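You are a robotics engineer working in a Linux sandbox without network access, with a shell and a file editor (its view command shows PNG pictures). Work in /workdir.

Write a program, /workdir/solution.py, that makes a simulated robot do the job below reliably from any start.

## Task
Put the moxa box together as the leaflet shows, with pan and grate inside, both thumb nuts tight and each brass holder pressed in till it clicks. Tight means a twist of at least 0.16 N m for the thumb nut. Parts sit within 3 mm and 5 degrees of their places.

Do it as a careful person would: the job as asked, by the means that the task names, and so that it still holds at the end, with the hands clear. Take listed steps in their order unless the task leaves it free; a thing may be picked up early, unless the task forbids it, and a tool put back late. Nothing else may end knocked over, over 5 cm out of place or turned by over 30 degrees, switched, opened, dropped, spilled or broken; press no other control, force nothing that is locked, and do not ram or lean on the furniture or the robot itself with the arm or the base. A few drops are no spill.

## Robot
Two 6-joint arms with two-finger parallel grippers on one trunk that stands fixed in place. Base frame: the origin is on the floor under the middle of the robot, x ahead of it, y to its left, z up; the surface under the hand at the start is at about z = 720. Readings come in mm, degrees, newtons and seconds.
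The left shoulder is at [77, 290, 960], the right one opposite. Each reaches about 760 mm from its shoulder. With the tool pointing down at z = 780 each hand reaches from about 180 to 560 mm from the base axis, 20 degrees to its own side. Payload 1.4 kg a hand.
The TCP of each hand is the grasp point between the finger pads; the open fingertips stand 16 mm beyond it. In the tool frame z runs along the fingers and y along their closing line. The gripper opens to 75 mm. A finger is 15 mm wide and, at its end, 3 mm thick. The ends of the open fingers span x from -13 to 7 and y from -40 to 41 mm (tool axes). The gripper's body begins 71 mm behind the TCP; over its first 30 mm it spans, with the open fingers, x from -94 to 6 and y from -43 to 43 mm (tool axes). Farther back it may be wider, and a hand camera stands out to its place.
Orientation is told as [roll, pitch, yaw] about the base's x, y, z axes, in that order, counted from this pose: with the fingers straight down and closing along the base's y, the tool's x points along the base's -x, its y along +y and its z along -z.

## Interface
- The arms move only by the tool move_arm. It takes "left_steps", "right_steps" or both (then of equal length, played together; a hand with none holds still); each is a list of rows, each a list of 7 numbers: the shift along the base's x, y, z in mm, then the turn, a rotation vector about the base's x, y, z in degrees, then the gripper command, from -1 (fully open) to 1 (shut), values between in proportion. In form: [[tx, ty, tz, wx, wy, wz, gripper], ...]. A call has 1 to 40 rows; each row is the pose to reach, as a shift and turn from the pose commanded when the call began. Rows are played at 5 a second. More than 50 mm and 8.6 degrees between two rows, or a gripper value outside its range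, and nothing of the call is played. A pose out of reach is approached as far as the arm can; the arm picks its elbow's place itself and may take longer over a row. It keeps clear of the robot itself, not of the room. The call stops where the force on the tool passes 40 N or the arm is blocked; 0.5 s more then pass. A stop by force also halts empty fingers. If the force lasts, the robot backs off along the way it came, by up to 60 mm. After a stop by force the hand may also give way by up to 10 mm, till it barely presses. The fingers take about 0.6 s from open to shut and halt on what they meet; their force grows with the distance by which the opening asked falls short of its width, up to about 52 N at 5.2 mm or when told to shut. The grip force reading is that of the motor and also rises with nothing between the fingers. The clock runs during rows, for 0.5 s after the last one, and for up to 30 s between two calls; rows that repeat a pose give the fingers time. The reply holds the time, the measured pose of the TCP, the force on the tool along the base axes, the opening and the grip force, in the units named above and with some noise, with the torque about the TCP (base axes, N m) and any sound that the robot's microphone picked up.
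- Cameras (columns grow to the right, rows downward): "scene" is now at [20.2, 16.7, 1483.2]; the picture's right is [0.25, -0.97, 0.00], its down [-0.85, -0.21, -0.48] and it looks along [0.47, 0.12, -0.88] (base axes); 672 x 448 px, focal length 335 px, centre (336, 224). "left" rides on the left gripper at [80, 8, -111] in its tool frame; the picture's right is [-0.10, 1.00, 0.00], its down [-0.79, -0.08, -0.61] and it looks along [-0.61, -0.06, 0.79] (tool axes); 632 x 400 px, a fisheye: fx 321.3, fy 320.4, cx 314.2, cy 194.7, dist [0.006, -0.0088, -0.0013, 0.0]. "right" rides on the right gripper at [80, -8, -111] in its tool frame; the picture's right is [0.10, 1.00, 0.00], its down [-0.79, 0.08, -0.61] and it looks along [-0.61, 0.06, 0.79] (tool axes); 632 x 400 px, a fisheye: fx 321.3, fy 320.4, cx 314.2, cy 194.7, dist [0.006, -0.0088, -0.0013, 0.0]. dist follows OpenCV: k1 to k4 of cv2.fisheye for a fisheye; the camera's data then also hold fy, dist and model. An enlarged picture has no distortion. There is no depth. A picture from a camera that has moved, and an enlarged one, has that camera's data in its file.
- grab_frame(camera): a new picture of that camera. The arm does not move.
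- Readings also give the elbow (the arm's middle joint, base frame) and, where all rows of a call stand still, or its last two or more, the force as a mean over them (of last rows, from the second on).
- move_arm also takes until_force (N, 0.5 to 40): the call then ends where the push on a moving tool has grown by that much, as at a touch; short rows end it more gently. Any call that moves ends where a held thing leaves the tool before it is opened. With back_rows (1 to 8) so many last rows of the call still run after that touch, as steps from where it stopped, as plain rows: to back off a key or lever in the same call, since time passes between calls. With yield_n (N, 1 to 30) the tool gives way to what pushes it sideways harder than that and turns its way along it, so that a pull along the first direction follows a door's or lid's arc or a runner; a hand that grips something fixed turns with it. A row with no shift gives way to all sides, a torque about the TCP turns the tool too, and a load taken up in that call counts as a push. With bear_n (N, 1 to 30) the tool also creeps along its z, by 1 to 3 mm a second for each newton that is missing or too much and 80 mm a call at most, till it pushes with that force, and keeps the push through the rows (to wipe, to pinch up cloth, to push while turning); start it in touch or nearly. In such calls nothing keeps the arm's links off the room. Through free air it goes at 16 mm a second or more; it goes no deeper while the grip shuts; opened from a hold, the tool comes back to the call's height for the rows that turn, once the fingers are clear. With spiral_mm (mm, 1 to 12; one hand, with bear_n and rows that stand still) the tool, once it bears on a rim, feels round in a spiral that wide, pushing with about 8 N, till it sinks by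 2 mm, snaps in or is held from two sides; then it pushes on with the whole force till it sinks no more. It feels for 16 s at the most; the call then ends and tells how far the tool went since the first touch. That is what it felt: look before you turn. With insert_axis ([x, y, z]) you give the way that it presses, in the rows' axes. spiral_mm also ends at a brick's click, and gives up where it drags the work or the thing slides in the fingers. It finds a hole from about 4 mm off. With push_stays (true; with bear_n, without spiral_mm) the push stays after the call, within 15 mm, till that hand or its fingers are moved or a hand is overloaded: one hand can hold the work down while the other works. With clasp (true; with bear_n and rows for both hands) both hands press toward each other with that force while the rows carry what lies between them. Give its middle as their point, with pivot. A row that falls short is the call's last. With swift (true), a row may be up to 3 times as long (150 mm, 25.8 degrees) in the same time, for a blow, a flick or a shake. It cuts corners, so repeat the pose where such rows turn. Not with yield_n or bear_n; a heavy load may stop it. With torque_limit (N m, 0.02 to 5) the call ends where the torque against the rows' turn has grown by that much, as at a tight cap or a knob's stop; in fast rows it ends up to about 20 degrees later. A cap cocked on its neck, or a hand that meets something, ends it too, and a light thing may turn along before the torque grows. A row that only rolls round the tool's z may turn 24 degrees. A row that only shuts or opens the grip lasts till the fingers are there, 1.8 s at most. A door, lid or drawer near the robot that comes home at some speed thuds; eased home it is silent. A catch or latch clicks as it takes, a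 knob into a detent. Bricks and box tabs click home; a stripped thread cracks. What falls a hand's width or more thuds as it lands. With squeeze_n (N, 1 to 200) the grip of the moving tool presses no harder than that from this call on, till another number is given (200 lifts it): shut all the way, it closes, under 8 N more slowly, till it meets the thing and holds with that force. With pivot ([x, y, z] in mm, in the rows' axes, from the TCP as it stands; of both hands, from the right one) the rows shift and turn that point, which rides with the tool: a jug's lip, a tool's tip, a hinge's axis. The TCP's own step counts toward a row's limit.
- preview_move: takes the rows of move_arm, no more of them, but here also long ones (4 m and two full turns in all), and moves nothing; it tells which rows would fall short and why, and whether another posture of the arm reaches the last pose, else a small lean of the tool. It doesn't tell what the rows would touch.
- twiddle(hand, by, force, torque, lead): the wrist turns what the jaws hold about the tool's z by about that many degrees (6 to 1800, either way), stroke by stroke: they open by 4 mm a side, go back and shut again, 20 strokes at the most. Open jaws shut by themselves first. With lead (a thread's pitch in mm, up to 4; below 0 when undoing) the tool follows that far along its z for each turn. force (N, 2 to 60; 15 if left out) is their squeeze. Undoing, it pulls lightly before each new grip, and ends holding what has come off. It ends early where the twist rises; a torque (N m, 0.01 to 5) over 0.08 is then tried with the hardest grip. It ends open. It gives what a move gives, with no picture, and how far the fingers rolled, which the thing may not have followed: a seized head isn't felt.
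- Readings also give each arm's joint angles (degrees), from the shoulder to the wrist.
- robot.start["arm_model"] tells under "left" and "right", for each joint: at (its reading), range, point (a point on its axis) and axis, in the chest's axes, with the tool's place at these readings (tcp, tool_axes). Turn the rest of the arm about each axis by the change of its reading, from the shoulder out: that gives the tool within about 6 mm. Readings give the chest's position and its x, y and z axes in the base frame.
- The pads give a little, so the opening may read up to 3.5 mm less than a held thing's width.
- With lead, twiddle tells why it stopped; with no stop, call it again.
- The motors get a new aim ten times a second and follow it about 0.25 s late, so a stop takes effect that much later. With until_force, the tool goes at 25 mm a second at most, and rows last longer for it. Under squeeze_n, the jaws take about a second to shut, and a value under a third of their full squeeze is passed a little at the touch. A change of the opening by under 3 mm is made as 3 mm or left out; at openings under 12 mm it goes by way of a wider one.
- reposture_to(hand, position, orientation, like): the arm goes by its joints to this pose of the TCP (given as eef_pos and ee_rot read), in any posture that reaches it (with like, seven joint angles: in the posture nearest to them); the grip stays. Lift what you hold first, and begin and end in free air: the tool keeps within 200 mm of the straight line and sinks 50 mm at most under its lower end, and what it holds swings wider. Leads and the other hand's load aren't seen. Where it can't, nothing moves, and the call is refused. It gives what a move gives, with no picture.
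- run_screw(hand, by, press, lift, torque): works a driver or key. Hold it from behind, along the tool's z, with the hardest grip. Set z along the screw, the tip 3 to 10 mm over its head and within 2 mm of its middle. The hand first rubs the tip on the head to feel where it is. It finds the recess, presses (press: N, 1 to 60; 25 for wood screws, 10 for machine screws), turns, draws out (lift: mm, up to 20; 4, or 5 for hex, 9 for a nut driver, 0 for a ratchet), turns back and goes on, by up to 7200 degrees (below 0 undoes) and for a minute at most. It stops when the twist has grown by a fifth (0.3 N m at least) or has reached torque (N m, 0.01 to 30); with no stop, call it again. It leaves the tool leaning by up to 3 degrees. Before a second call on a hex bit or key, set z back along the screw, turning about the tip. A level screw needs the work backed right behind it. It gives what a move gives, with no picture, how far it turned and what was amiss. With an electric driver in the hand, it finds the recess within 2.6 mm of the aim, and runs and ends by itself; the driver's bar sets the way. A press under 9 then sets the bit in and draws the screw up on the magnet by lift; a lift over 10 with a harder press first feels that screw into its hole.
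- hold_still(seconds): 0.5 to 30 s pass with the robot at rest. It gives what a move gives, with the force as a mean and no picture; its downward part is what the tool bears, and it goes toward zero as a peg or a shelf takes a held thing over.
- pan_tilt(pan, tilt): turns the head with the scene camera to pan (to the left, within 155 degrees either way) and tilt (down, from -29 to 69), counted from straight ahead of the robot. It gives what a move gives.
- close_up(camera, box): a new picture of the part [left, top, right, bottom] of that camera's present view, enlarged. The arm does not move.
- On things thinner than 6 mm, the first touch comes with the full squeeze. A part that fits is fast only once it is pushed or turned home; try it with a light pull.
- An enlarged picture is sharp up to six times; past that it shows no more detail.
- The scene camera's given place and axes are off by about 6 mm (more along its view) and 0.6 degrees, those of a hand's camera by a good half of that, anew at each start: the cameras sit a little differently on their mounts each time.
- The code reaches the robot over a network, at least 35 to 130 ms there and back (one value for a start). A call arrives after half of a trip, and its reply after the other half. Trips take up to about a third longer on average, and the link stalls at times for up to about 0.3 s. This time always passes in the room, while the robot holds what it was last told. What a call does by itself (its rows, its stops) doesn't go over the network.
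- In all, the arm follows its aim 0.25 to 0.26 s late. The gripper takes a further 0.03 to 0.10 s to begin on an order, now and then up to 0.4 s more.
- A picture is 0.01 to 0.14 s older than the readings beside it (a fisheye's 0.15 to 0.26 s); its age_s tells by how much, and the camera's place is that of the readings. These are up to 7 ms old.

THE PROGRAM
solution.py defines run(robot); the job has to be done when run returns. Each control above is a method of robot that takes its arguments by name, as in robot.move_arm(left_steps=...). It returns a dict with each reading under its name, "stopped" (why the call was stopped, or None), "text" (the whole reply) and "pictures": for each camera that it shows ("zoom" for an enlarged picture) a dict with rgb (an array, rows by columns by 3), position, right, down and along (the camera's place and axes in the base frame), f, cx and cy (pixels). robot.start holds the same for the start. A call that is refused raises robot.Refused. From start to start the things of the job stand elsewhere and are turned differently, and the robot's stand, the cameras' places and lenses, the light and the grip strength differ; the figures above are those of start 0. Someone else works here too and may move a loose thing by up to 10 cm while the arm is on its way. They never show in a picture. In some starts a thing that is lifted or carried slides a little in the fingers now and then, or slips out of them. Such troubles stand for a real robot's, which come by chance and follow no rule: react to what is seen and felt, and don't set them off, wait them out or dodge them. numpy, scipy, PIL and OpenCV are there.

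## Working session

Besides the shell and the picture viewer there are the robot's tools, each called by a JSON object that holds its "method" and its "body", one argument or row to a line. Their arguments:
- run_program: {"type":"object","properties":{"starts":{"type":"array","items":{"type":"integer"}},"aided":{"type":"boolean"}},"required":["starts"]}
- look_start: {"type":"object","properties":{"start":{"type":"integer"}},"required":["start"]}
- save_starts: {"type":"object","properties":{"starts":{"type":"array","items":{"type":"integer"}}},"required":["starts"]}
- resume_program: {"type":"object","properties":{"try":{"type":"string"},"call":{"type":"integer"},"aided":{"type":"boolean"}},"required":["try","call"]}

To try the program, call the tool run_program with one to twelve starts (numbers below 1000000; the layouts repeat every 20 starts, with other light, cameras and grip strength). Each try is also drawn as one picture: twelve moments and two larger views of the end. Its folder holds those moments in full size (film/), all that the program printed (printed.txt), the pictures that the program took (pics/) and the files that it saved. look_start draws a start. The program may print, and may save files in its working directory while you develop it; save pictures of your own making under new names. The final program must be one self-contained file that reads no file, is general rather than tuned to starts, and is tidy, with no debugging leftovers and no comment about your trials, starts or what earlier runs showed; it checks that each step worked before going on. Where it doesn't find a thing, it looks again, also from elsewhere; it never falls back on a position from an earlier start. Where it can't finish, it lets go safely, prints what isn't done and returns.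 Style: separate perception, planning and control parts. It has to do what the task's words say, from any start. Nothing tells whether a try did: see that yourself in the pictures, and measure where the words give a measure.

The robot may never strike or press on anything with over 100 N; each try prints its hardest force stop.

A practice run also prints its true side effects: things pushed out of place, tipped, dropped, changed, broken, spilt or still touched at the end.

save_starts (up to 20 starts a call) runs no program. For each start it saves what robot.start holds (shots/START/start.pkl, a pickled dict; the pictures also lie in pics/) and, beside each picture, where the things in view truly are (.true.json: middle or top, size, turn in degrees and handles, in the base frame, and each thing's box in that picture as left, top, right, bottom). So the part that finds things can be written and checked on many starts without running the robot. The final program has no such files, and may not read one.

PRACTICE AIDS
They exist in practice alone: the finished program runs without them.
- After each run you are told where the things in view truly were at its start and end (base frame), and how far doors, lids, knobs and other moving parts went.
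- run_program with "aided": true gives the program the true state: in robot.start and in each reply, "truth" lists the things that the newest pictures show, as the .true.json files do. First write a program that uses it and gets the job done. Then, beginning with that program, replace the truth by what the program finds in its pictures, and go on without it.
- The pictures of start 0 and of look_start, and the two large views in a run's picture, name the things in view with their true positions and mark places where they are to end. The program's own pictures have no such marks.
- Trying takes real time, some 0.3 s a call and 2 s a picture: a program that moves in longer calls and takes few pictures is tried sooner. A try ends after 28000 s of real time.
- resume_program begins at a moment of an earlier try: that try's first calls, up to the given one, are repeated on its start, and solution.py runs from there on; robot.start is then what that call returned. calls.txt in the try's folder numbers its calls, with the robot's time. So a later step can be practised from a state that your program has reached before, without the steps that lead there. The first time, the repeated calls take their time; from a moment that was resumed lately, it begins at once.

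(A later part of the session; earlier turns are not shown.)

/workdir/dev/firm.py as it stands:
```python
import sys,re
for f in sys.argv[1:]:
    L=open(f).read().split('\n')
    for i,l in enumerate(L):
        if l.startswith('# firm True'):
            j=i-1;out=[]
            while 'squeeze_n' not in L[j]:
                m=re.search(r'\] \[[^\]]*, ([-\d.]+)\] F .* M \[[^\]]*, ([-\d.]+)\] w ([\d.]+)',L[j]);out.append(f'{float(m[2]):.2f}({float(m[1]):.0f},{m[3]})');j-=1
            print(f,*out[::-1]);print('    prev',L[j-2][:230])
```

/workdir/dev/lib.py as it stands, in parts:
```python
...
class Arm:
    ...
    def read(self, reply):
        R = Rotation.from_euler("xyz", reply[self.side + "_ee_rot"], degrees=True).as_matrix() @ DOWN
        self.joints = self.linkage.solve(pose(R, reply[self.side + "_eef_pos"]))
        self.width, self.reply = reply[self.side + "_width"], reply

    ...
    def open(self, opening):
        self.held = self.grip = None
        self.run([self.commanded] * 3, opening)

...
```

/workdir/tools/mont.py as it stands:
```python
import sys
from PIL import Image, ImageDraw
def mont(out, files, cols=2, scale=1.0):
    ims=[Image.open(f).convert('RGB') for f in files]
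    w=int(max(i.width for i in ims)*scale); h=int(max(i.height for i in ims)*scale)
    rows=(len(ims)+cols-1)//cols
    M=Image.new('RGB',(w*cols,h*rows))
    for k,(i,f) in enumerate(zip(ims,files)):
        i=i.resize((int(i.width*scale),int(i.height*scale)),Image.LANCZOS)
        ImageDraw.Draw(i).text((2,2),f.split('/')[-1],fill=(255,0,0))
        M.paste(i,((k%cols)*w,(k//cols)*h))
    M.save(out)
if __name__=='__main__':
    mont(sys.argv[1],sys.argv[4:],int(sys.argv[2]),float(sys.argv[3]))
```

```bash
cd /workdir && python3 tools/mont.py v/a.png 3 0.9 runs/026_start157/ov/0162* runs/026_start157/ov/0187* runs/026_start157/ov/0272* runs/026_start157/ov/0485* runs/026_start178/ov/0359* $(ls runs/026_start111/ov/014[0-3]*held* | tail -1); grep -h "PLAN.*nut.*seat" runs/026*/printed.txt runs/025*/printed.txt | cut -c1-120
```

```text
[117 t164] PLAN l mb nut [427. 241.] t0 g0.7 pick az-6 ln25 c0.0+0.2 -> seat az-30 ln25 c0.0+0.4 bend39
[130 t180] PLAN r mb nut [358. 278.] t1 g0.7 pick az69 ln50 c0.0+0.2 -> seat az30 ln50 c0.0+0.4 bend57
[307 t616] PLAN r mb nut [371.  32.] t87 g0.5 pick az149 ln-17 c0.3+0.2 -> seat az45 ln70 c0.1+1.0 bend33
[141 t174] PLAN l mb nut [341. 114.] t1 g0.7 pick az-39 ln26 c0.0+0.3 -> seat az-30 ln25 c0.0+0.4 bend45
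[165 t206] PLAN r mb nut [339. 114.] t2 g0.7 pick az57 ln51 c0.0+0.2 -> seat az30 ln50 c0.0+0.4 bend58
[286 t526] PLAN l mb nut [412. 113.] t1 g0.7 pick az-24 ln25 c0.0+0.3 -> seat az-15 ln25 c0.0+0.4 bend65
[152 t218] PLAN l mb nut [398.  17.] t1 g0.7 pick az-29 ln51 c0.0+0.2 -> seat az-30 ln50 c0.0+0.4 bend68
[262 t389] PLAN r mb nut [403.  14.] t1 g0.7 pick az37 ln51 c0.0+0.3 -> seat az30 ln50 c0.0+0.4 bend80
[474 t858] PLAN l mb nut [368. 261.] t87 g1.0 pick az-92 ln-22 c0.2+0.3 -> seat az-15 ln65 c0.0+0.4 bend107
[506 t915] PLAN l mb nut [366. 260.] t87 g1.0 pick az-92 ln-17 c0.2+0.3 -> seat az-60 ln70 c0.2+0.4 bend94
[118 t164] PLAN l mb nut [326. 116.] t2 g0.7 pick az-40 ln31 c0.0+0.2 -> seat az-29 ln30 c0.0+0.4 bend58
[218 t457] PLAN l mb nut [388. 194.] t1 g0.7 pick az-11 ln26 c0.0+0.2 -> seat az-14 ln25 c0.0+0.4 bend68
[125 t171] PLAN r mb nut [300. 219.] t2 g0.8 pick az55 ln46 c0.0+0.5 -> seat az30 ln45 c0.0+0.4 bend54
[137 t191] PLAN l mb nut [305. 220.] t0 g0.7 pick az43 ln25 c0.4+1.0 -> seat az-30 ln25 c0.0+0.4 bend39
[239 t478] PLAN l mb nut [423. 122.] t1 g0.7 pick az-20 ln26 c0.0+0.2 -> seat az-15 ln25 c0.0+0.4 bend63
[140 t185] PLAN r mb nut [295. 272.] t1 g0.8 pick az59 ln41 c0.0+0.2 -> seat az45 ln40 c0.0+0.4 bend32
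[243 t487] PLAN l mb nut [412. 113.] t1 g0.7 pick az-27 ln26 c0.0+0.3 -> seat az-15 ln25 c0.0+0.4 bend64
[129 t163] PLAN r mb nut [358. 237.] t1 g0.7 pick az58 ln51 c0.0+0.3 -> seat az30 ln50 c0.0+0.4 bend58
[152 t198] PLAN l mb nut [358. 234.] t1 g0.7 pick az14 ln31 c0.1+0.2 -> seat az-30 ln30 c0.0+0.4 bend55
[258 t496] PLAN l mb nut [360. 158.] t1 g0.7 pick az-26 ln26 c0.0+0.3 -> seat az-15 ln25 c0.0+0.4 bend64
[136 t175] PLAN r mb nut [306. 138.] t2 g0.8 pick az61 ln47 c0.0+0.3 -> seat az30 ln45 c0.0+0.4 bend43
[244 t480] PLAN l mb nut [351. 194.] t2 g0.7 pick az-13 ln26 c0.0+0.3 -> seat az0 ln25 c0.0+0.4 bend59
[131 t163] PLAN l mb nut [422. 125.] t1 g0.7 pick az-20 ln26 c0.0+0.2 -> seat az-30 ln25 c0.0+0.4 bend38
[256 t489] PLAN r mb nut [399.  26.] t87 g0.5 pick az150 ln-17 c0.4+0.3 -> seat az45 ln70 c0.1+1.1 bend37
[130 t166] PLAN r mb nut [298. 262.] t2 g1.0 pick az54 ln51 c0.0+1.0 -> seat az30 ln50 c0.0+0.4 bend63
[145 t186] PLAN l mb nut [298. 262.] t2 g0.7 pick az37 ln26 c0.8+0.8 -> seat az-30 ln25 c0.0+0.4 bend47
[248 t473] PLAN l mb nut [430. 154.] t0 g0.7 pick az-17 ln25 c0.0+0.3 -> seat az-0 ln25 c0.0+0.4 bend67
[161 t188] PLAN l mb nut [368. 229.] t1 g0.7 pick az-20 ln26 c0.0+0.2 -> seat az-30 ln25 c0.0+0.4 bend50
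[314 t588] PLAN l mb nut [405.  20.] t1 g0.7 pick az-43 ln25 c0.0+0.3 -> seat az0 ln25 c0.0+0.4 bend64
```

View /workdir/v/a.png

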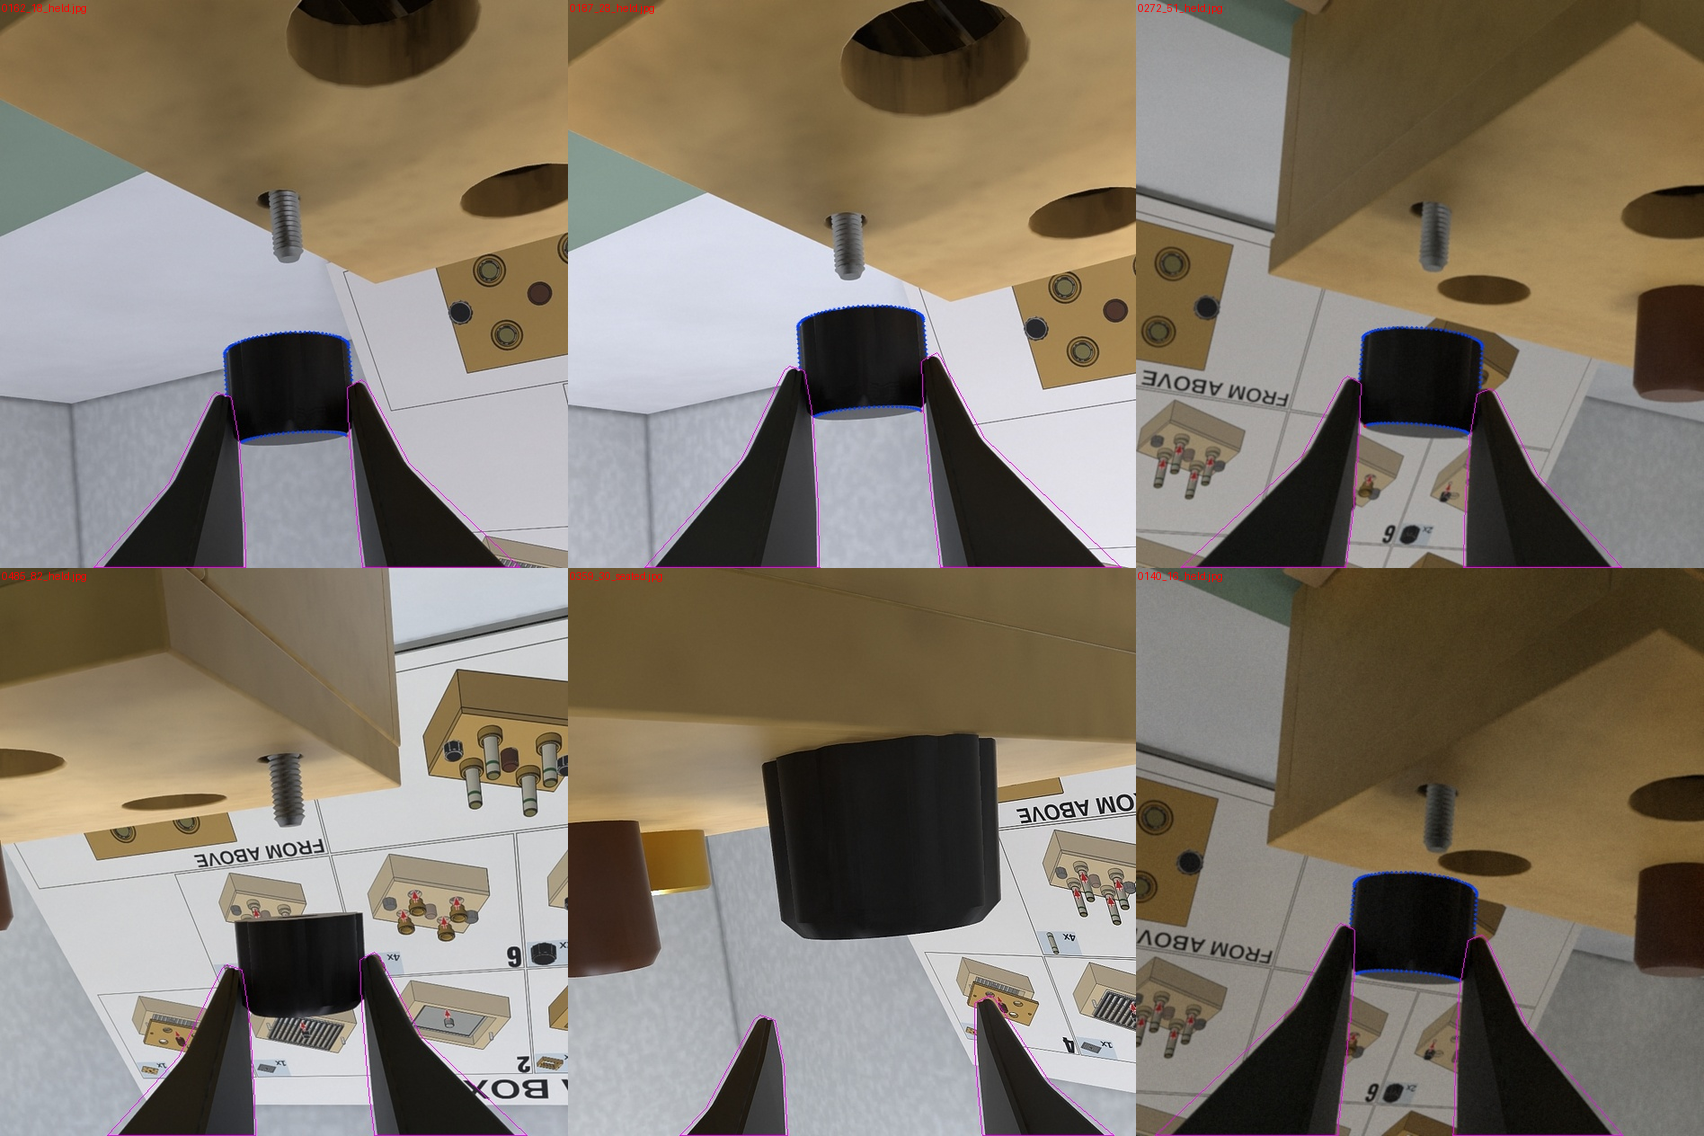

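```bash
cd /workdir && cat > dev/tight.py <<'EOF'
import sys,re,glob
for d in sorted(glob.glob(f'/workdir/runs/{sys.argv[1]}*')):
    L=open(d+'/printed.txt').read().split('\n');out=[];y=None
    for i,l in enumerate(L):
        if 'seated thumb nut' in l:
            yaw=float(l.split('/')[-1])
            if any('firm True' in k for k in L[i-2:i]): out.append(f"{(y-yaw+180)%360-180:.0f}deg(hand {[k for k in L[i-2:i] if 'firm' in k][0].split('True')[1]})")
            else: y=yaw
    print(d.split('/')[-1],*out)
EOF
python3 dev/tight.py 02[56]; python3 dev/firm.py runs/026_start178/calls.log runs/026_start33/calls.log runs/026_start90/calls.log runs/026_start66/calls.log | grep -v prev | cut -c1-330
```

```text
025_start0 23deg(hand  27 0.47) 15deg(hand  12 0.31)
025_start1 14deg(hand  30 0.43) 13deg(hand  30 0.36)
025_start13
025_start2 18deg(hand  12 0.37) 14deg(hand  6 0.31)
026_start111 20deg(hand  33 0.41) 13deg(hand  9 0.42)
026_start132 20deg(hand  24 0.32) 16deg(hand  9 0.38)
026_start157 17deg(hand  9 0.39) 20deg(hand  15 0.35)
026_start178 21deg(hand  18 0.3) 13deg(hand  12 0.32)
026_start33 11deg(hand  21 0.37) 15deg(hand  9 0.31)
026_start43 16deg(hand  15 0.34) 18deg(hand  21 0.4)
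026_start66 14deg(hand  9 0.42) 15deg(hand  12 0.43)
026_start90 8deg(hand  21 0.31) 12deg(hand  9 0.34)
runs/026_start178/calls.log 0.10(37,23.2) 0.06(35,23.2) 0.22(32,23.2) 0.23(29,23.2) 0.28(26,23.3) 0.30(24,23.4)
runs/026_start178/calls.log 0.14(67,23.3) 0.26(64,23.3) 0.23(61,23.3) 0.32(59,23.3)
runs/026_start33/calls.log 0.04(39,23.8) 0.03(36,23.8) 0.04(33,23.8) 0.08(30,23.8) 0.09(28,23.8) 0.16(24,23.8) 0.36(22,23.8)
runs/026_start33/calls.log 0.19(69,24.1) 0.28(66,24.1) 0.30(64,24.1)
runs/026_start90/calls.log 0.06(25,23.1) 0.11(22,23.1) 0.09(20,23.1) 0.14(17,23.1) 0.16(14,23.1) 0.15(11,23.1) 0.31(9,23.1)
runs/026_start90/calls.log 0.12(56,23.5) 0.10(53,23.5) 0.33(51,23.5)
runs/026_start66/calls.log 0.11(35,23.0) 0.08(32,23.0) 0.42(30,23.0)
runs/026_start66/calls.log 0.14(65,23.8) 0.28(62,23.8) 0.29(59,23.8) 0.43(56,23.8)
```

```bash
cd /workdir; ls; wc -l src/*.py
```

```text
dev
pics
runs
shots
solution.py
src
start0
tools
v
    15 src/00_head.py
   344 src/10_geometry.py
   162 src/20_kit.py
   122 src/25_robot.py
   223 src/30_fit.py
   174 src/35_calibration.py
   241 src/40_survey.py
    49 src/45_inspect.py
   385 src/50_planning.py
   183 src/60_control.py
   232 src/65_skills.py
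   226 src/70_job.py
  2356 total
```

```bash
cd /workdir; cat src/00_head.py src/10_geometry.py src/20_kit.py
```

```text
"""Puts the moxa box together: pan, grate, lid, two thumb nuts, four brass holders, four sticks.

Lengths are in mm, forces in N and angles in radians, unless a name or comment says degrees.
The parts of this file, in order: geometry, the kit, perception, planning, control, the job.
"""
import contextlib
import functools
import itertools
from dataclasses import dataclass, replace

import cv2
import numpy as np
from scipy.optimize import linprog
from scipy.spatial.transform import Rotation


# ======================================================================================
# Geometry
# ======================================================================================

rad, deg, norm, inv = np.radians, np.degrees, np.linalg.norm, np.linalg.inv
UP = np.array([0.0, 0.0, 1.0])


def unit(v):
    return v / np.maximum(norm(v, axis=-1, keepdims=True), 1e-9)


def rot_x(a):
    c, s = np.cos(a), np.sin(a)
    return np.array([[1, 0, 0], [0, c, -s], [0, s, c]])


def rot_y(a):
    c, s = np.cos(a), np.sin(a)
    return np.array([[c, 0, s], [0, 1, 0], [-s, 0, c]])


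def rot_z(a):
    c, s = np.cos(a), np.sin(a)
    return np.array([[c, -s, 0], [s, c, 0], [0, 0, 1]])


def rot_of(vector):
    return cv2.Rodrigues(np.asarray(vector, float))[0]


def rot_vector(R):
    return Rotation.from_matrix(R).as_rotvec()


def rot_between(a, b):
    """The smallest rotation that takes the direction a to the direction b."""
    axis = np.cross(a, b)
    return rot_of(unit(axis) * np.arctan2(norm(axis), a @ b))


def angle_between(a, b):
    return np.arctan2(norm(np.cross(a, b)), a @ b)


def wrap(angle, period=2 * np.pi):
    return (angle + period / 2) % period - period / 2


def pose(R=None, at=(0, 0, 0)):
    T = np.eye(4)
    if R is not None:
        T[:3, :3] = R
    T[:3, 3] = at
    return T


def apply(T, points):
    return np.asarray(points, float) @ T[:3, :3].T + T[:3, 3]


def shifted(T, by):
    return pose(T[:3, :3], T[:3, 3] + by)


def turned(T, R, about):
    """The pose T turned by R about a point."""
    return pose(R @ T[:3, :3], about + R @ (T[:3, 3] - about))


def moved(T, step, about):
    """The pose T after a step: a shift, and a rotation vector about a point."""
    return shifted(turned(T, rot_of(step[3:]), about), step[:3])


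def step_between(A, B, about):
    """The step about a point that takes the pose A to the pose B."""
    D = B @ inv(A)
    return np.r_[apply(D, about) - about, rot_vector(D[:3, :3])]


def between(A, B, t):
    return moved(A, t * step_between(A, B, A[:3, 3]), A[:3, 3])


def heading(v):
    return np.arctan2(v[1], v[0])


def spread(length, spacing, least=1):
    """Fractions that lie evenly along a length."""
    n = max(least, int(length / spacing))
    return (np.arange(n) + 0.5) / n


def line(a, b, spacing):
    """Points along a straight edge, and its direction at each."""
    t = spread(norm(b - a), spacing)[:, None]
    return a + t * (b - a), np.tile(unit(b - a), (len(t), 1))


def stacked(groups):
    """Joins tuples of arrays, column by column."""
    return [np.concatenate(column) for column in zip(*groups)]


class Rect:
    """A rectangular outline in a plane."""

    def __init__(self, size_x, size_y, x=0.0, y=0.0):
        self.half = np.array([size_x, size_y]) / 2
        self.centre = np.array([x, y], float)
        self.reach = norm(self.half)

    def distance(self, xy):
        d = np.abs(xy - self.centre) - self.half
        return norm(np.maximum(d, 0), axis=-1) + np.minimum(d.max(-1), 0)

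    def normal(self, xy):
        p = xy - self.centre
        return np.sign(p) * np.eye(2)[(np.abs(p) - self.half).argmax(-1)]

    def span(self, origin, rays):
        """Where rays enter and leave the outline."""
        a = (self.centre - self.half - origin) / rays
        b = (self.centre + self.half - origin) / rays
        return np.minimum(a, b).max(-1), np.maximum(a, b).min(-1)

    def uprights(self, eye):
        """Where a solid with this outline shows upright edges."""
        return self.centre + self.half * np.array([[1, 1], [-1, 1], [-1, -1], [1, -1]])

    def rim(self, spacing):
        """Points along the outline, and its direction at each."""
        corners = self.uprights(None)
        return stacked(line(a, b, spacing) for a, b in zip(corners, np.roll(corners, -1, 0)))


class Disc:
    """A round outline in a plane."""

    def __init__(self, diameter, x=0.0, y=0.0):
        self.reach = diameter / 2
        self.centre = np.array([x, y], float)

    def distance(self, xy):
        return norm(xy - self.centre, axis=-1) - self.reach

    def normal(self, xy):
        return unit(xy - self.centre)

    def span(self, origin, rays):
        p = origin - self.centre
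        a, b = (rays * rays).sum(-1), rays @ p
        square = b * b - a * (p @ p - self.reach ** 2)
        root = np.sqrt(np.maximum(square, 0))
        return np.where(square > 0, (-b - root) / a, np.inf), np.where(square > 0, (-b + root) / a, -np.inf)

    def uprights(self, eye):
        to_eye = eye - self.centre
        if norm(to_eye) <= self.reach:
            return np.zeros((0, 2))
        a = heading(to_eye) + np.array([-1, 1]) * np.arccos(self.reach / norm(to_eye))
        return self.centre + self.reach * np.c_[np.cos(a), np.sin(a)]

    def rim(self, spacing):
        a = 2 * np.pi * spread(2 * np.pi * self.reach, spacing, least=10)
        return self.centre + self.reach * np.c_[np.cos(a), np.sin(a)], np.c_[-np.sin(a), np.cos(a)]


def raised(xy, z):
    return np.c_[xy, np.broadcast_to(z, len(xy))]


def slab_distance(side, z, low, high):
    """The distance from an upright solid, given the distance from its outline."""
    end = np.maximum(low - z, z - high)
    return np.hypot(np.maximum(side, 0), np.maximum(end, 0)) + np.minimum(np.maximum(side, end), 0)


@dataclass(eq=False)
class Prism:
    """An outline drawn up from low to high, with holes right through it."""
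    outline: object
    low: float
    high: float
    finish: tuple
    holes: tuple = ()
    sharp: bool = True          # whether its edges are exact enough to measure by

    def distance(self, points):
        side = self.outline.distance(points[..., :2])
        for hole in self.holes:
            side = np.maximum(side, -hole.distance(points[..., :2]))
        return slab_distance(side, points[..., 2], self.low, self.high)

    def hit(self, origin, rays):
        """How far each ray goes till it meets the solid, and the normal and finish there."""
        a, b = (self.low - origin[2]) / rays[:, 2], (self.high - origin[2]) / rays[:, 2]
        enter, leave = self.outline.span(origin[:2], rays[:, :2])
        near, far = np.maximum(np.minimum(a, b), enter), np.minimum(np.maximum(a, b), leave)
        met = np.flatnonzero((near < far) & (near > 0))
        depth, normals = np.full(len(rays), np.inf), np.zeros((len(rays), 3))
        if len(met):
            rays, near, far, side = rays[met], near[met], far[met], near[met] == enter[met]
            facing = np.outer(-np.sign(rays[:, 2]) * ~side, UP)
            facing[side, :2] = self.outline.normal(origin[:2] + near[side, None] * rays[side, :2])
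            for hole in self.holes:
                enter, leave = hole.span(origin[:2], rays[:, :2])
                inside = (enter <= near) & (near <= leave)
                near = np.where(inside, leave, near)
                facing[inside] = raised(-hole.normal(origin[:2] + near[inside, None] * rays[inside, :2]), 0)
            depth[met], normals[met] = np.where(near < far, near, np.inf), facing
        return depth, normals, np.broadcast_to(self.finish, (len(depth), 4))

    def edges(self, eye, spacing):
        """Points on all edges that may show from the eye, and the edge's direction at each."""
        for outline in (self.outline, *self.holes):
            xy, direction = outline.rim(spacing)
            yield raised(xy, self.low), raised(direction, 0)
            yield raised(xy, self.high), raised(direction, 0)
            for corner in outline.uprights(eye[:2]):
                yield line(np.r_[corner, self.low], np.r_[corner, self.high], spacing)

    def skin(self, spacing):
        xy = self.outline.rim(spacing)[0]
        return np.vstack([raised(xy, self.low), raised(xy, self.high)])


class Lathe:
    """A turned solid. Its profile lists (radius, z, finish up to the next point): out, up and back in."""
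    sharp = True

    def __init__(self, profile, x=0.0, y=0.0):
        self.corners = np.array([p[:2] for p in profile], float)
        self.finishes = np.array([p[2] for p in profile[:-1]], float)
        self.starts, self.runs = self.corners[:-1], np.diff(self.corners, axis=0)
        self.normals = unit(self.runs[:, ::-1] * [1, -1])
        self.levels = (self.normals * self.starts).sum(1)
        self.low, self.high = self.corners[:, 1].min(), self.corners[:, 1].max()
        self.outline = Disc(2 * self.corners[:, 0].max(), x, y)
        self.origin = np.array([x, y, 0.0])
        self.drums = [(max(a[0], b[0]), a[1], b[1]) for a, b in zip(self.corners, self.corners[1:]) if b[1] > a[1]]

    def distance(self, points):
        """The distance from the solid with its bore filled."""
        r = norm(points[..., :2] - self.origin[:2], axis=-1)
        return np.min([slab_distance(r - radius, points[..., 2], *ends) for radius, *ends in self.drums], axis=0)

    def hit(self, origin, rays):
        o, (nr, nz) = origin - self.origin, self.normals.T
        rest, climb = self.levels - nz * o[2], nz * rays[:, 2:]
        a = nr ** 2 * (rays[:, :2] ** 2).sum(1, keepdims=True) - climb ** 2
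        b = nr ** 2 * (rays[:, :2] @ o[:2])[:, None] + climb * rest
        root = np.sqrt(np.maximum(b * b - a * (nr ** 2 * (o[:2] @ o[:2]) - rest ** 2), 0))
        t = np.stack([-b - root, -b + root], 1) / a[:, None]
        x, y, z = (o[k] + t * rays[:, k, None, None] for k in range(3))
        dr, dz = np.hypot(x, y) - self.starts[:, 0], z - self.starts[:, 1]
        share = (dr * self.runs[:, 0] + dz * self.runs[:, 1]) / (self.runs ** 2).sum(1)
        t = np.where((np.abs(dr * nr + dz * nz) < 1e-3) & (np.abs(share - 0.5) <= 0.5) & (t > 0), t, np.inf).min(1)
        depth, face = t.min(1), t.argmin(1)
        outward = unit(o[:2] + np.minimum(depth, 1e4)[:, None] * rays[:, :2])
        return depth, np.c_[outward * nr[face, None], nz[face]], self.finishes[face]

    def edges(self, eye, spacing):
        for r, z in self.corners[self.corners[:, 0] > 0]:
            xy, direction = Disc(2 * r).rim(spacing)
            yield self.origin + raised(xy, z), raised(direction, 0)
        eye = eye - self.origin
        for start, run, (nr, nz), level in zip(self.starts, self.runs, self.normals, self.levels):
            if abs(level - nz * eye[2]) < nr * norm(eye[:2]):
                for a in heading(eye) + np.array([-1, 1]) * np.arccos((level - nz * eye[2]) / nr / norm(eye[:2])):
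                    yield line(*(self.origin + rot_z(a) @ [r, 0, z] for r, z in (start, start + run)), spacing)

    def skin(self, spacing):
        return self.origin + np.vstack([raised(Disc(2 * r).rim(spacing)[0], z) for r, low, high in self.drums
                                        for z in np.linspace(low, high, 2 + int((high - low) / spacing))])


class Shape:
    """A rigid thing made of solids; its z is up and its origin under its middle."""

    def __init__(self, name, *solids):
        self.name, self.solids = name, solids
        low, self.height = min(s.low for s in solids), max(s.high for s in solids)
        self.middle = UP * (low + self.height) / 2
        self.radius = max(norm(s.outline.centre) + s.outline.reach for s in solids)
        self.reach = np.hypot(self.radius, (self.height - low) / 2)
        self.round = all(isinstance(s, Lathe) for s in solids)
        self.skin = np.vstack([s.skin(max(6.0, self.radius / 12)) for s in solids])


@dataclass(eq=False)
class Body:
    """A shape at a pose."""
    shape: Shape
    pose: np.ndarray

    @property
    def middle(self):
        return apply(self.pose, self.shape.middle)

    @property
    def axis(self):
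        return self.pose[:3, 2]

    @property
    def tilt(self):
        return angle_between(self.axis, UP)

    @property
    def skin(self):
        return apply(self.pose, self.shape.skin)

    def at(self, T):
        return Body(self.shape, T)

    def distance(self, points):
        local = (points - self.pose[:3, 3]) @ self.pose[:3, :3]
        return np.min([s.distance(local) for s in self.shape.solids], axis=0)


def cast(bodies, eye, rays, favoured=0):
    """What unit rays from the eye meet: depth, shaded finish and the body's index (-1: nothing).

    The first few bodies may be favoured: they still show where they have sunk a little into the rest.
    """
    depth, look, index = np.full(len(rays), np.inf), np.zeros((len(rays), 4)), np.full(len(rays), -1)
    for i, body in enumerate(bodies):
        to_middle = body.middle - eye
        near = np.flatnonzero(to_middle @ to_middle - (rays @ to_middle) ** 2 < body.shape.reach ** 2)
        if not len(near):
            continue
        R = body.pose[:3, :3]
        origin, local = (eye - body.pose[:3, 3]) @ R, rays[near] @ R + 1e-12
        for solid in body.shape.solids:
            t, normals, finishes = solid.hit(origin, local)
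            t = t + 3.0 * (0 < favoured <= i)
            first = t < depth[near]
            k = near[first]
            depth[k], index[k], look[k] = t[first], i, finishes[first]
            look[k, :3] *= 0.62 + 0.38 * np.maximum(normals[first] @ R[2], -0.5)[:, None]
    return depth, look, index


# ======================================================================================
# The kit: what each thing looks like, and where it belongs
# ======================================================================================

# A finish is red, green, blue and gloss; a glossy face may look brighter or darker than its colour.
WOOD, BEECH, WALNUT = (240, 190, 108, 0), (232, 186, 132, 0), (115, 68, 48, 0)
GREEN, WHITE, BLACK, FLUTED = (148, 163, 135, 0), (232, 227, 216, 0), (60, 57, 57, 0), (34, 33, 33, 0)
PAPER, BAND, HERB = (255, 250, 228, 0), (50, 115, 70, 0), (160, 148, 95, 0)
STEEL, BRASS = (205, 201, 192, 0.7), (200, 146, 30, 0.45)

HOLES = [(33, -40), (33, 40), (-33, 40), (-33, -40)]        # for the holders, from the box's middle; far ones first
STUDS = [(0, -79), (0, 79)]
NUT_TRAVEL, PITCH = 6.0, 1.0                                # from where a nut's thread takes, down to the lid


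def peg(diameter, low, high, finish, x=0.0, y=0.0):
    return Lathe([(diameter / 2, low, finish), (diameter / 2, high, finish), (0, high, None)], x, y)


def plain(finish, *profile):
    return Lathe([(r, z, finish) for r, z in profile])


BOOTH = Shape("booth", Prism(Rect(1400, 1290), -30, 0, WHITE, sharp=False),
              *[Prism(Rect(1400, 20, 0, y), -30, 900, WHITE, sharp=False) for y in (-650, 650)])
BOARD = Shape("board", Prism(Rect(320, 860), 0, 14, GREEN))
CLEATS = Shape("cleats", *[Prism(Rect(10, 144, x, 0), 0, 8, BEECH) for x in (-69.5, 69.5)],
               *[Prism(Rect(92, 10, 0, y), 0, 8, BEECH) for y in (-95.5, 95.5)])
STAND = Shape("stand", Prism(Disc(37), 0, 18, BEECH, (Disc(21),)))
BOX = Shape("box", Prism(Rect(128, 180), 0, 8, WOOD, (Rect(76, 104),)),
            Prism(Rect(128, 180), 8, 28, WOOD, (Rect(92, 120),)),
            Prism(Rect(128, 180), 28, 60, WOOD, (Rect(108, 136),)),
            *[peg(6, 60, 82, STEEL, *xy) for xy in STUDS])
PAN = Shape("pan", Prism(Rect(90, 118), 0, 4, STEEL, (Rect(80, 108),)), Prism(Rect(80, 108), 0, 2, STEEL),
            peg(16, 2, 18, STEEL))
GRATE = Shape("grate", Prism(Rect(106, 134), 0, 4, BLACK), peg(16, 4, 18, BLACK))
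LID = Shape("lid", Prism(Rect(128, 180), 0, 10, WOOD, (*[Disc(25.5, *xy) for xy in HOLES],
                                                       *[Disc(8, *xy) for xy in STUDS])), peg(22, 10, 36, WALNUT))
NUT = Shape("thumb nut", Lathe([(0, 0, BLACK), (12.2, 0, FLUTED), (12.4, 15.7, FLUTED), (10.5, 18, BLACK),
                                (0, 18, None)]))
HOLDER = Shape("brass holder", plain(BRASS, (9.5, 0), (10.5, 0), (12, 2), (12, 18), (15.5, 18), (15.5, 31),
                                     (14.5, 32), (11.5, 32), (9.5, 27), (9.5, 0)))
STICK = Shape("moxa stick", Lathe([(0, 0, HERB), (8, 0, HERB), (9.15, 1.3, PAPER), (9.15, 15.3, BAND),
                                   (9.15, 20.5, PAPER), (9.15, 69.5, BAND), (9.15, 74.7, PAPER), (9.15, 88.7, HERB),
                                   (8, 90, HERB), (0, 90, None)]))

PLATES = (PAN, GRATE, LID)
COUNTS = {PAN: 1, GRATE: 1, LID: 1, NUT: 2, HOLDER: 4, STICK: 4}
WEIGHTS = {PAN: 0.5, GRATE: 0.9, LID: 1.5, NUT: 0.1, HOLDER: 0.7, STICK: 0.1}
SURE, CONFIRMED = 0.65, 2.0     # how well a part was seen: clearly from afar, and from close by


@dataclass(eq=False)
class Seat:
    """The place of one part: on the box, or on the part that fills another seat."""
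    shape: Shape
    place: tuple
    depth: float                # how far over its place the part is when it first meets the seat
    host: "Seat" = None
    part: Body = None
    fast: bool = False          # whether a nut is tight, or a holder has clicked
    turned: float = 0.0         # how far a nut has been run down

    @property
    def done(self):
        return bool(self.part) and (self.fast or self.shape not in (NUT, HOLDER))

    @property
    def proud(self):
        """How far over its place the part is while it is only set in."""
        rest = {NUT: NUT_TRAVEL - PITCH * self.turned / (2 * np.pi), HOLDER: 1.0}.get(self.shape, 0.0)
        return 0.0 if self.fast else max(rest, 0.0)

    @property
    def hover(self):
        """How far above its place the part is held for a look at both."""
        return self.depth + (42 if self.shape is PAN else 14)


class Scene:
    """The work board with what is fixed to it, the parts that are seated, and those that lie about."""

    def __init__(self, board_pose):
        self.pose = board_pose
        self.booth = Body(BOOTH, board_pose)
        self.board = Body(BOARD, board_pose)
        self.box = Body(BOX, board_pose @ pose(at=(80, 0, 14)))
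        self.stands = [Body(STAND, board_pose @ pose(at=(-10, -205 - 63 * i, 14))) for i in range(4)]
        self.fixtures = [self.board, Body(CLEATS, self.box.pose), self.box, *self.stands]
        self.loose = {}             # each part, and how well it was seen
        self.phantoms = []          # what passed for a part from afar, but not from close by
        lid = Seat(LID, (0, 0, 60), 22)
        holders = [Seat(HOLDER, (*xy, -8), 18, lid) for xy in HOLES]
        self.seats = [Seat(PAN, (0, 0, 8), 20), Seat(GRATE, (0, 0, 28), 32), lid,
                      *[Seat(NUT, (*xy, 70), 12) for xy in STUDS], *holders,
                      *[Seat(STICK, (0, 0, 5), 27, holder) for holder in holders]]

    @property
    def seated(self):
        return [seat.part for seat in self.seats if seat.part]

    def bodies(self, *but):
        return [b for b in (self.booth, *self.fixtures, *self.seated, *self.loose) if b not in but]

    def host(self, seat):
        return seat.host.part if seat.host else self.box

    def goal(self, seat, over=0.0):
        return Body(seat.shape, self.host(seat).pose @ pose(at=np.add(seat.place, UP * over)))

    def sits_in(self, seat, body):
        """Whether a body is where a part that was set into a seat would be."""
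        goal = self.goal(seat, seat.proud)
        off = body.middle - goal.middle
        askew = body.shape in PLATES and abs(body.pose[:3, 0] @ goal.pose[:3, 1]) > np.sin(rad(5))
        upright = abs(body.axis[2]) if body.shape is STICK else body.axis[2]
        return norm(off[:2]) < 5 and abs(off[2]) < 3.5 and upright > np.cos(rad(5)) and not askew

    def put(self, seat, seen=None):
        """Notes a part as being in a seat. A lid has some play there, so it stays where it was seen."""
        seat.part = self.goal(seat, seat.proud)
        if seen and seat.shape is LID:
            seat.part = seen.at(pose(rot_z(heading(seen.pose[:, 0])), (*seen.pose[:2, 3], seat.part.pose[2, 3])))

    def adopt(self, seat):
        """Lets a loose part that was clearly seen in an empty seat fill it; returns whether there was one."""
        for body, match in self.loose.items():
            if body.shape is seat.shape and match > SURE and self.sits_in(seat, body):
                del self.loose[body]
                self.put(seat, body)
                return True
        return False

    def all_found(self, shape):
        """Whether all parts of a kind are seated or were clearly seen."""
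        return not self.missing(shape) and all(m > SURE for body, m in self.loose.items() if body.shape is shape)

    def missing(self, shape):
        return COUNTS[shape] - sum(body.shape is shape for body in self.bodies())

    def stand_of(self, body):
        """The stand that a stick is in, or None."""
        return next((stand for stand in self.stands if body.distance(stand.middle) < 0), None)

    def note(self, body, match):
        """Adds a loose part, unless all of its kind are known, or its place is taken or has deceived before."""
        deceived = sum(b.shape is body.shape and norm(b.middle - body.middle) < 15 for b in self.phantoms)
        if self.missing(body.shape) and self.has_room(body) and deceived < (3 if match > SURE else 1):
            self.loose[body] = match
        return body in self.loose

    def has_room(self, body, *but):
        return all(other.distance(body.middle) > 2 and np.mean(other.distance(body.skin) < -3) < 0.25
                   for other in self.bodies(*but))

    def heights(self, points, *but):
        """The height of the topmost surface under or over each point."""
        eye = points.mean(0) + 1e5 * UP
        rays = unit(points - eye)
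        return np.maximum(eye[2] + cast(self.bodies(*but), eye, rays)[0] * rays[:, 2], self.pose[2, 3])
```

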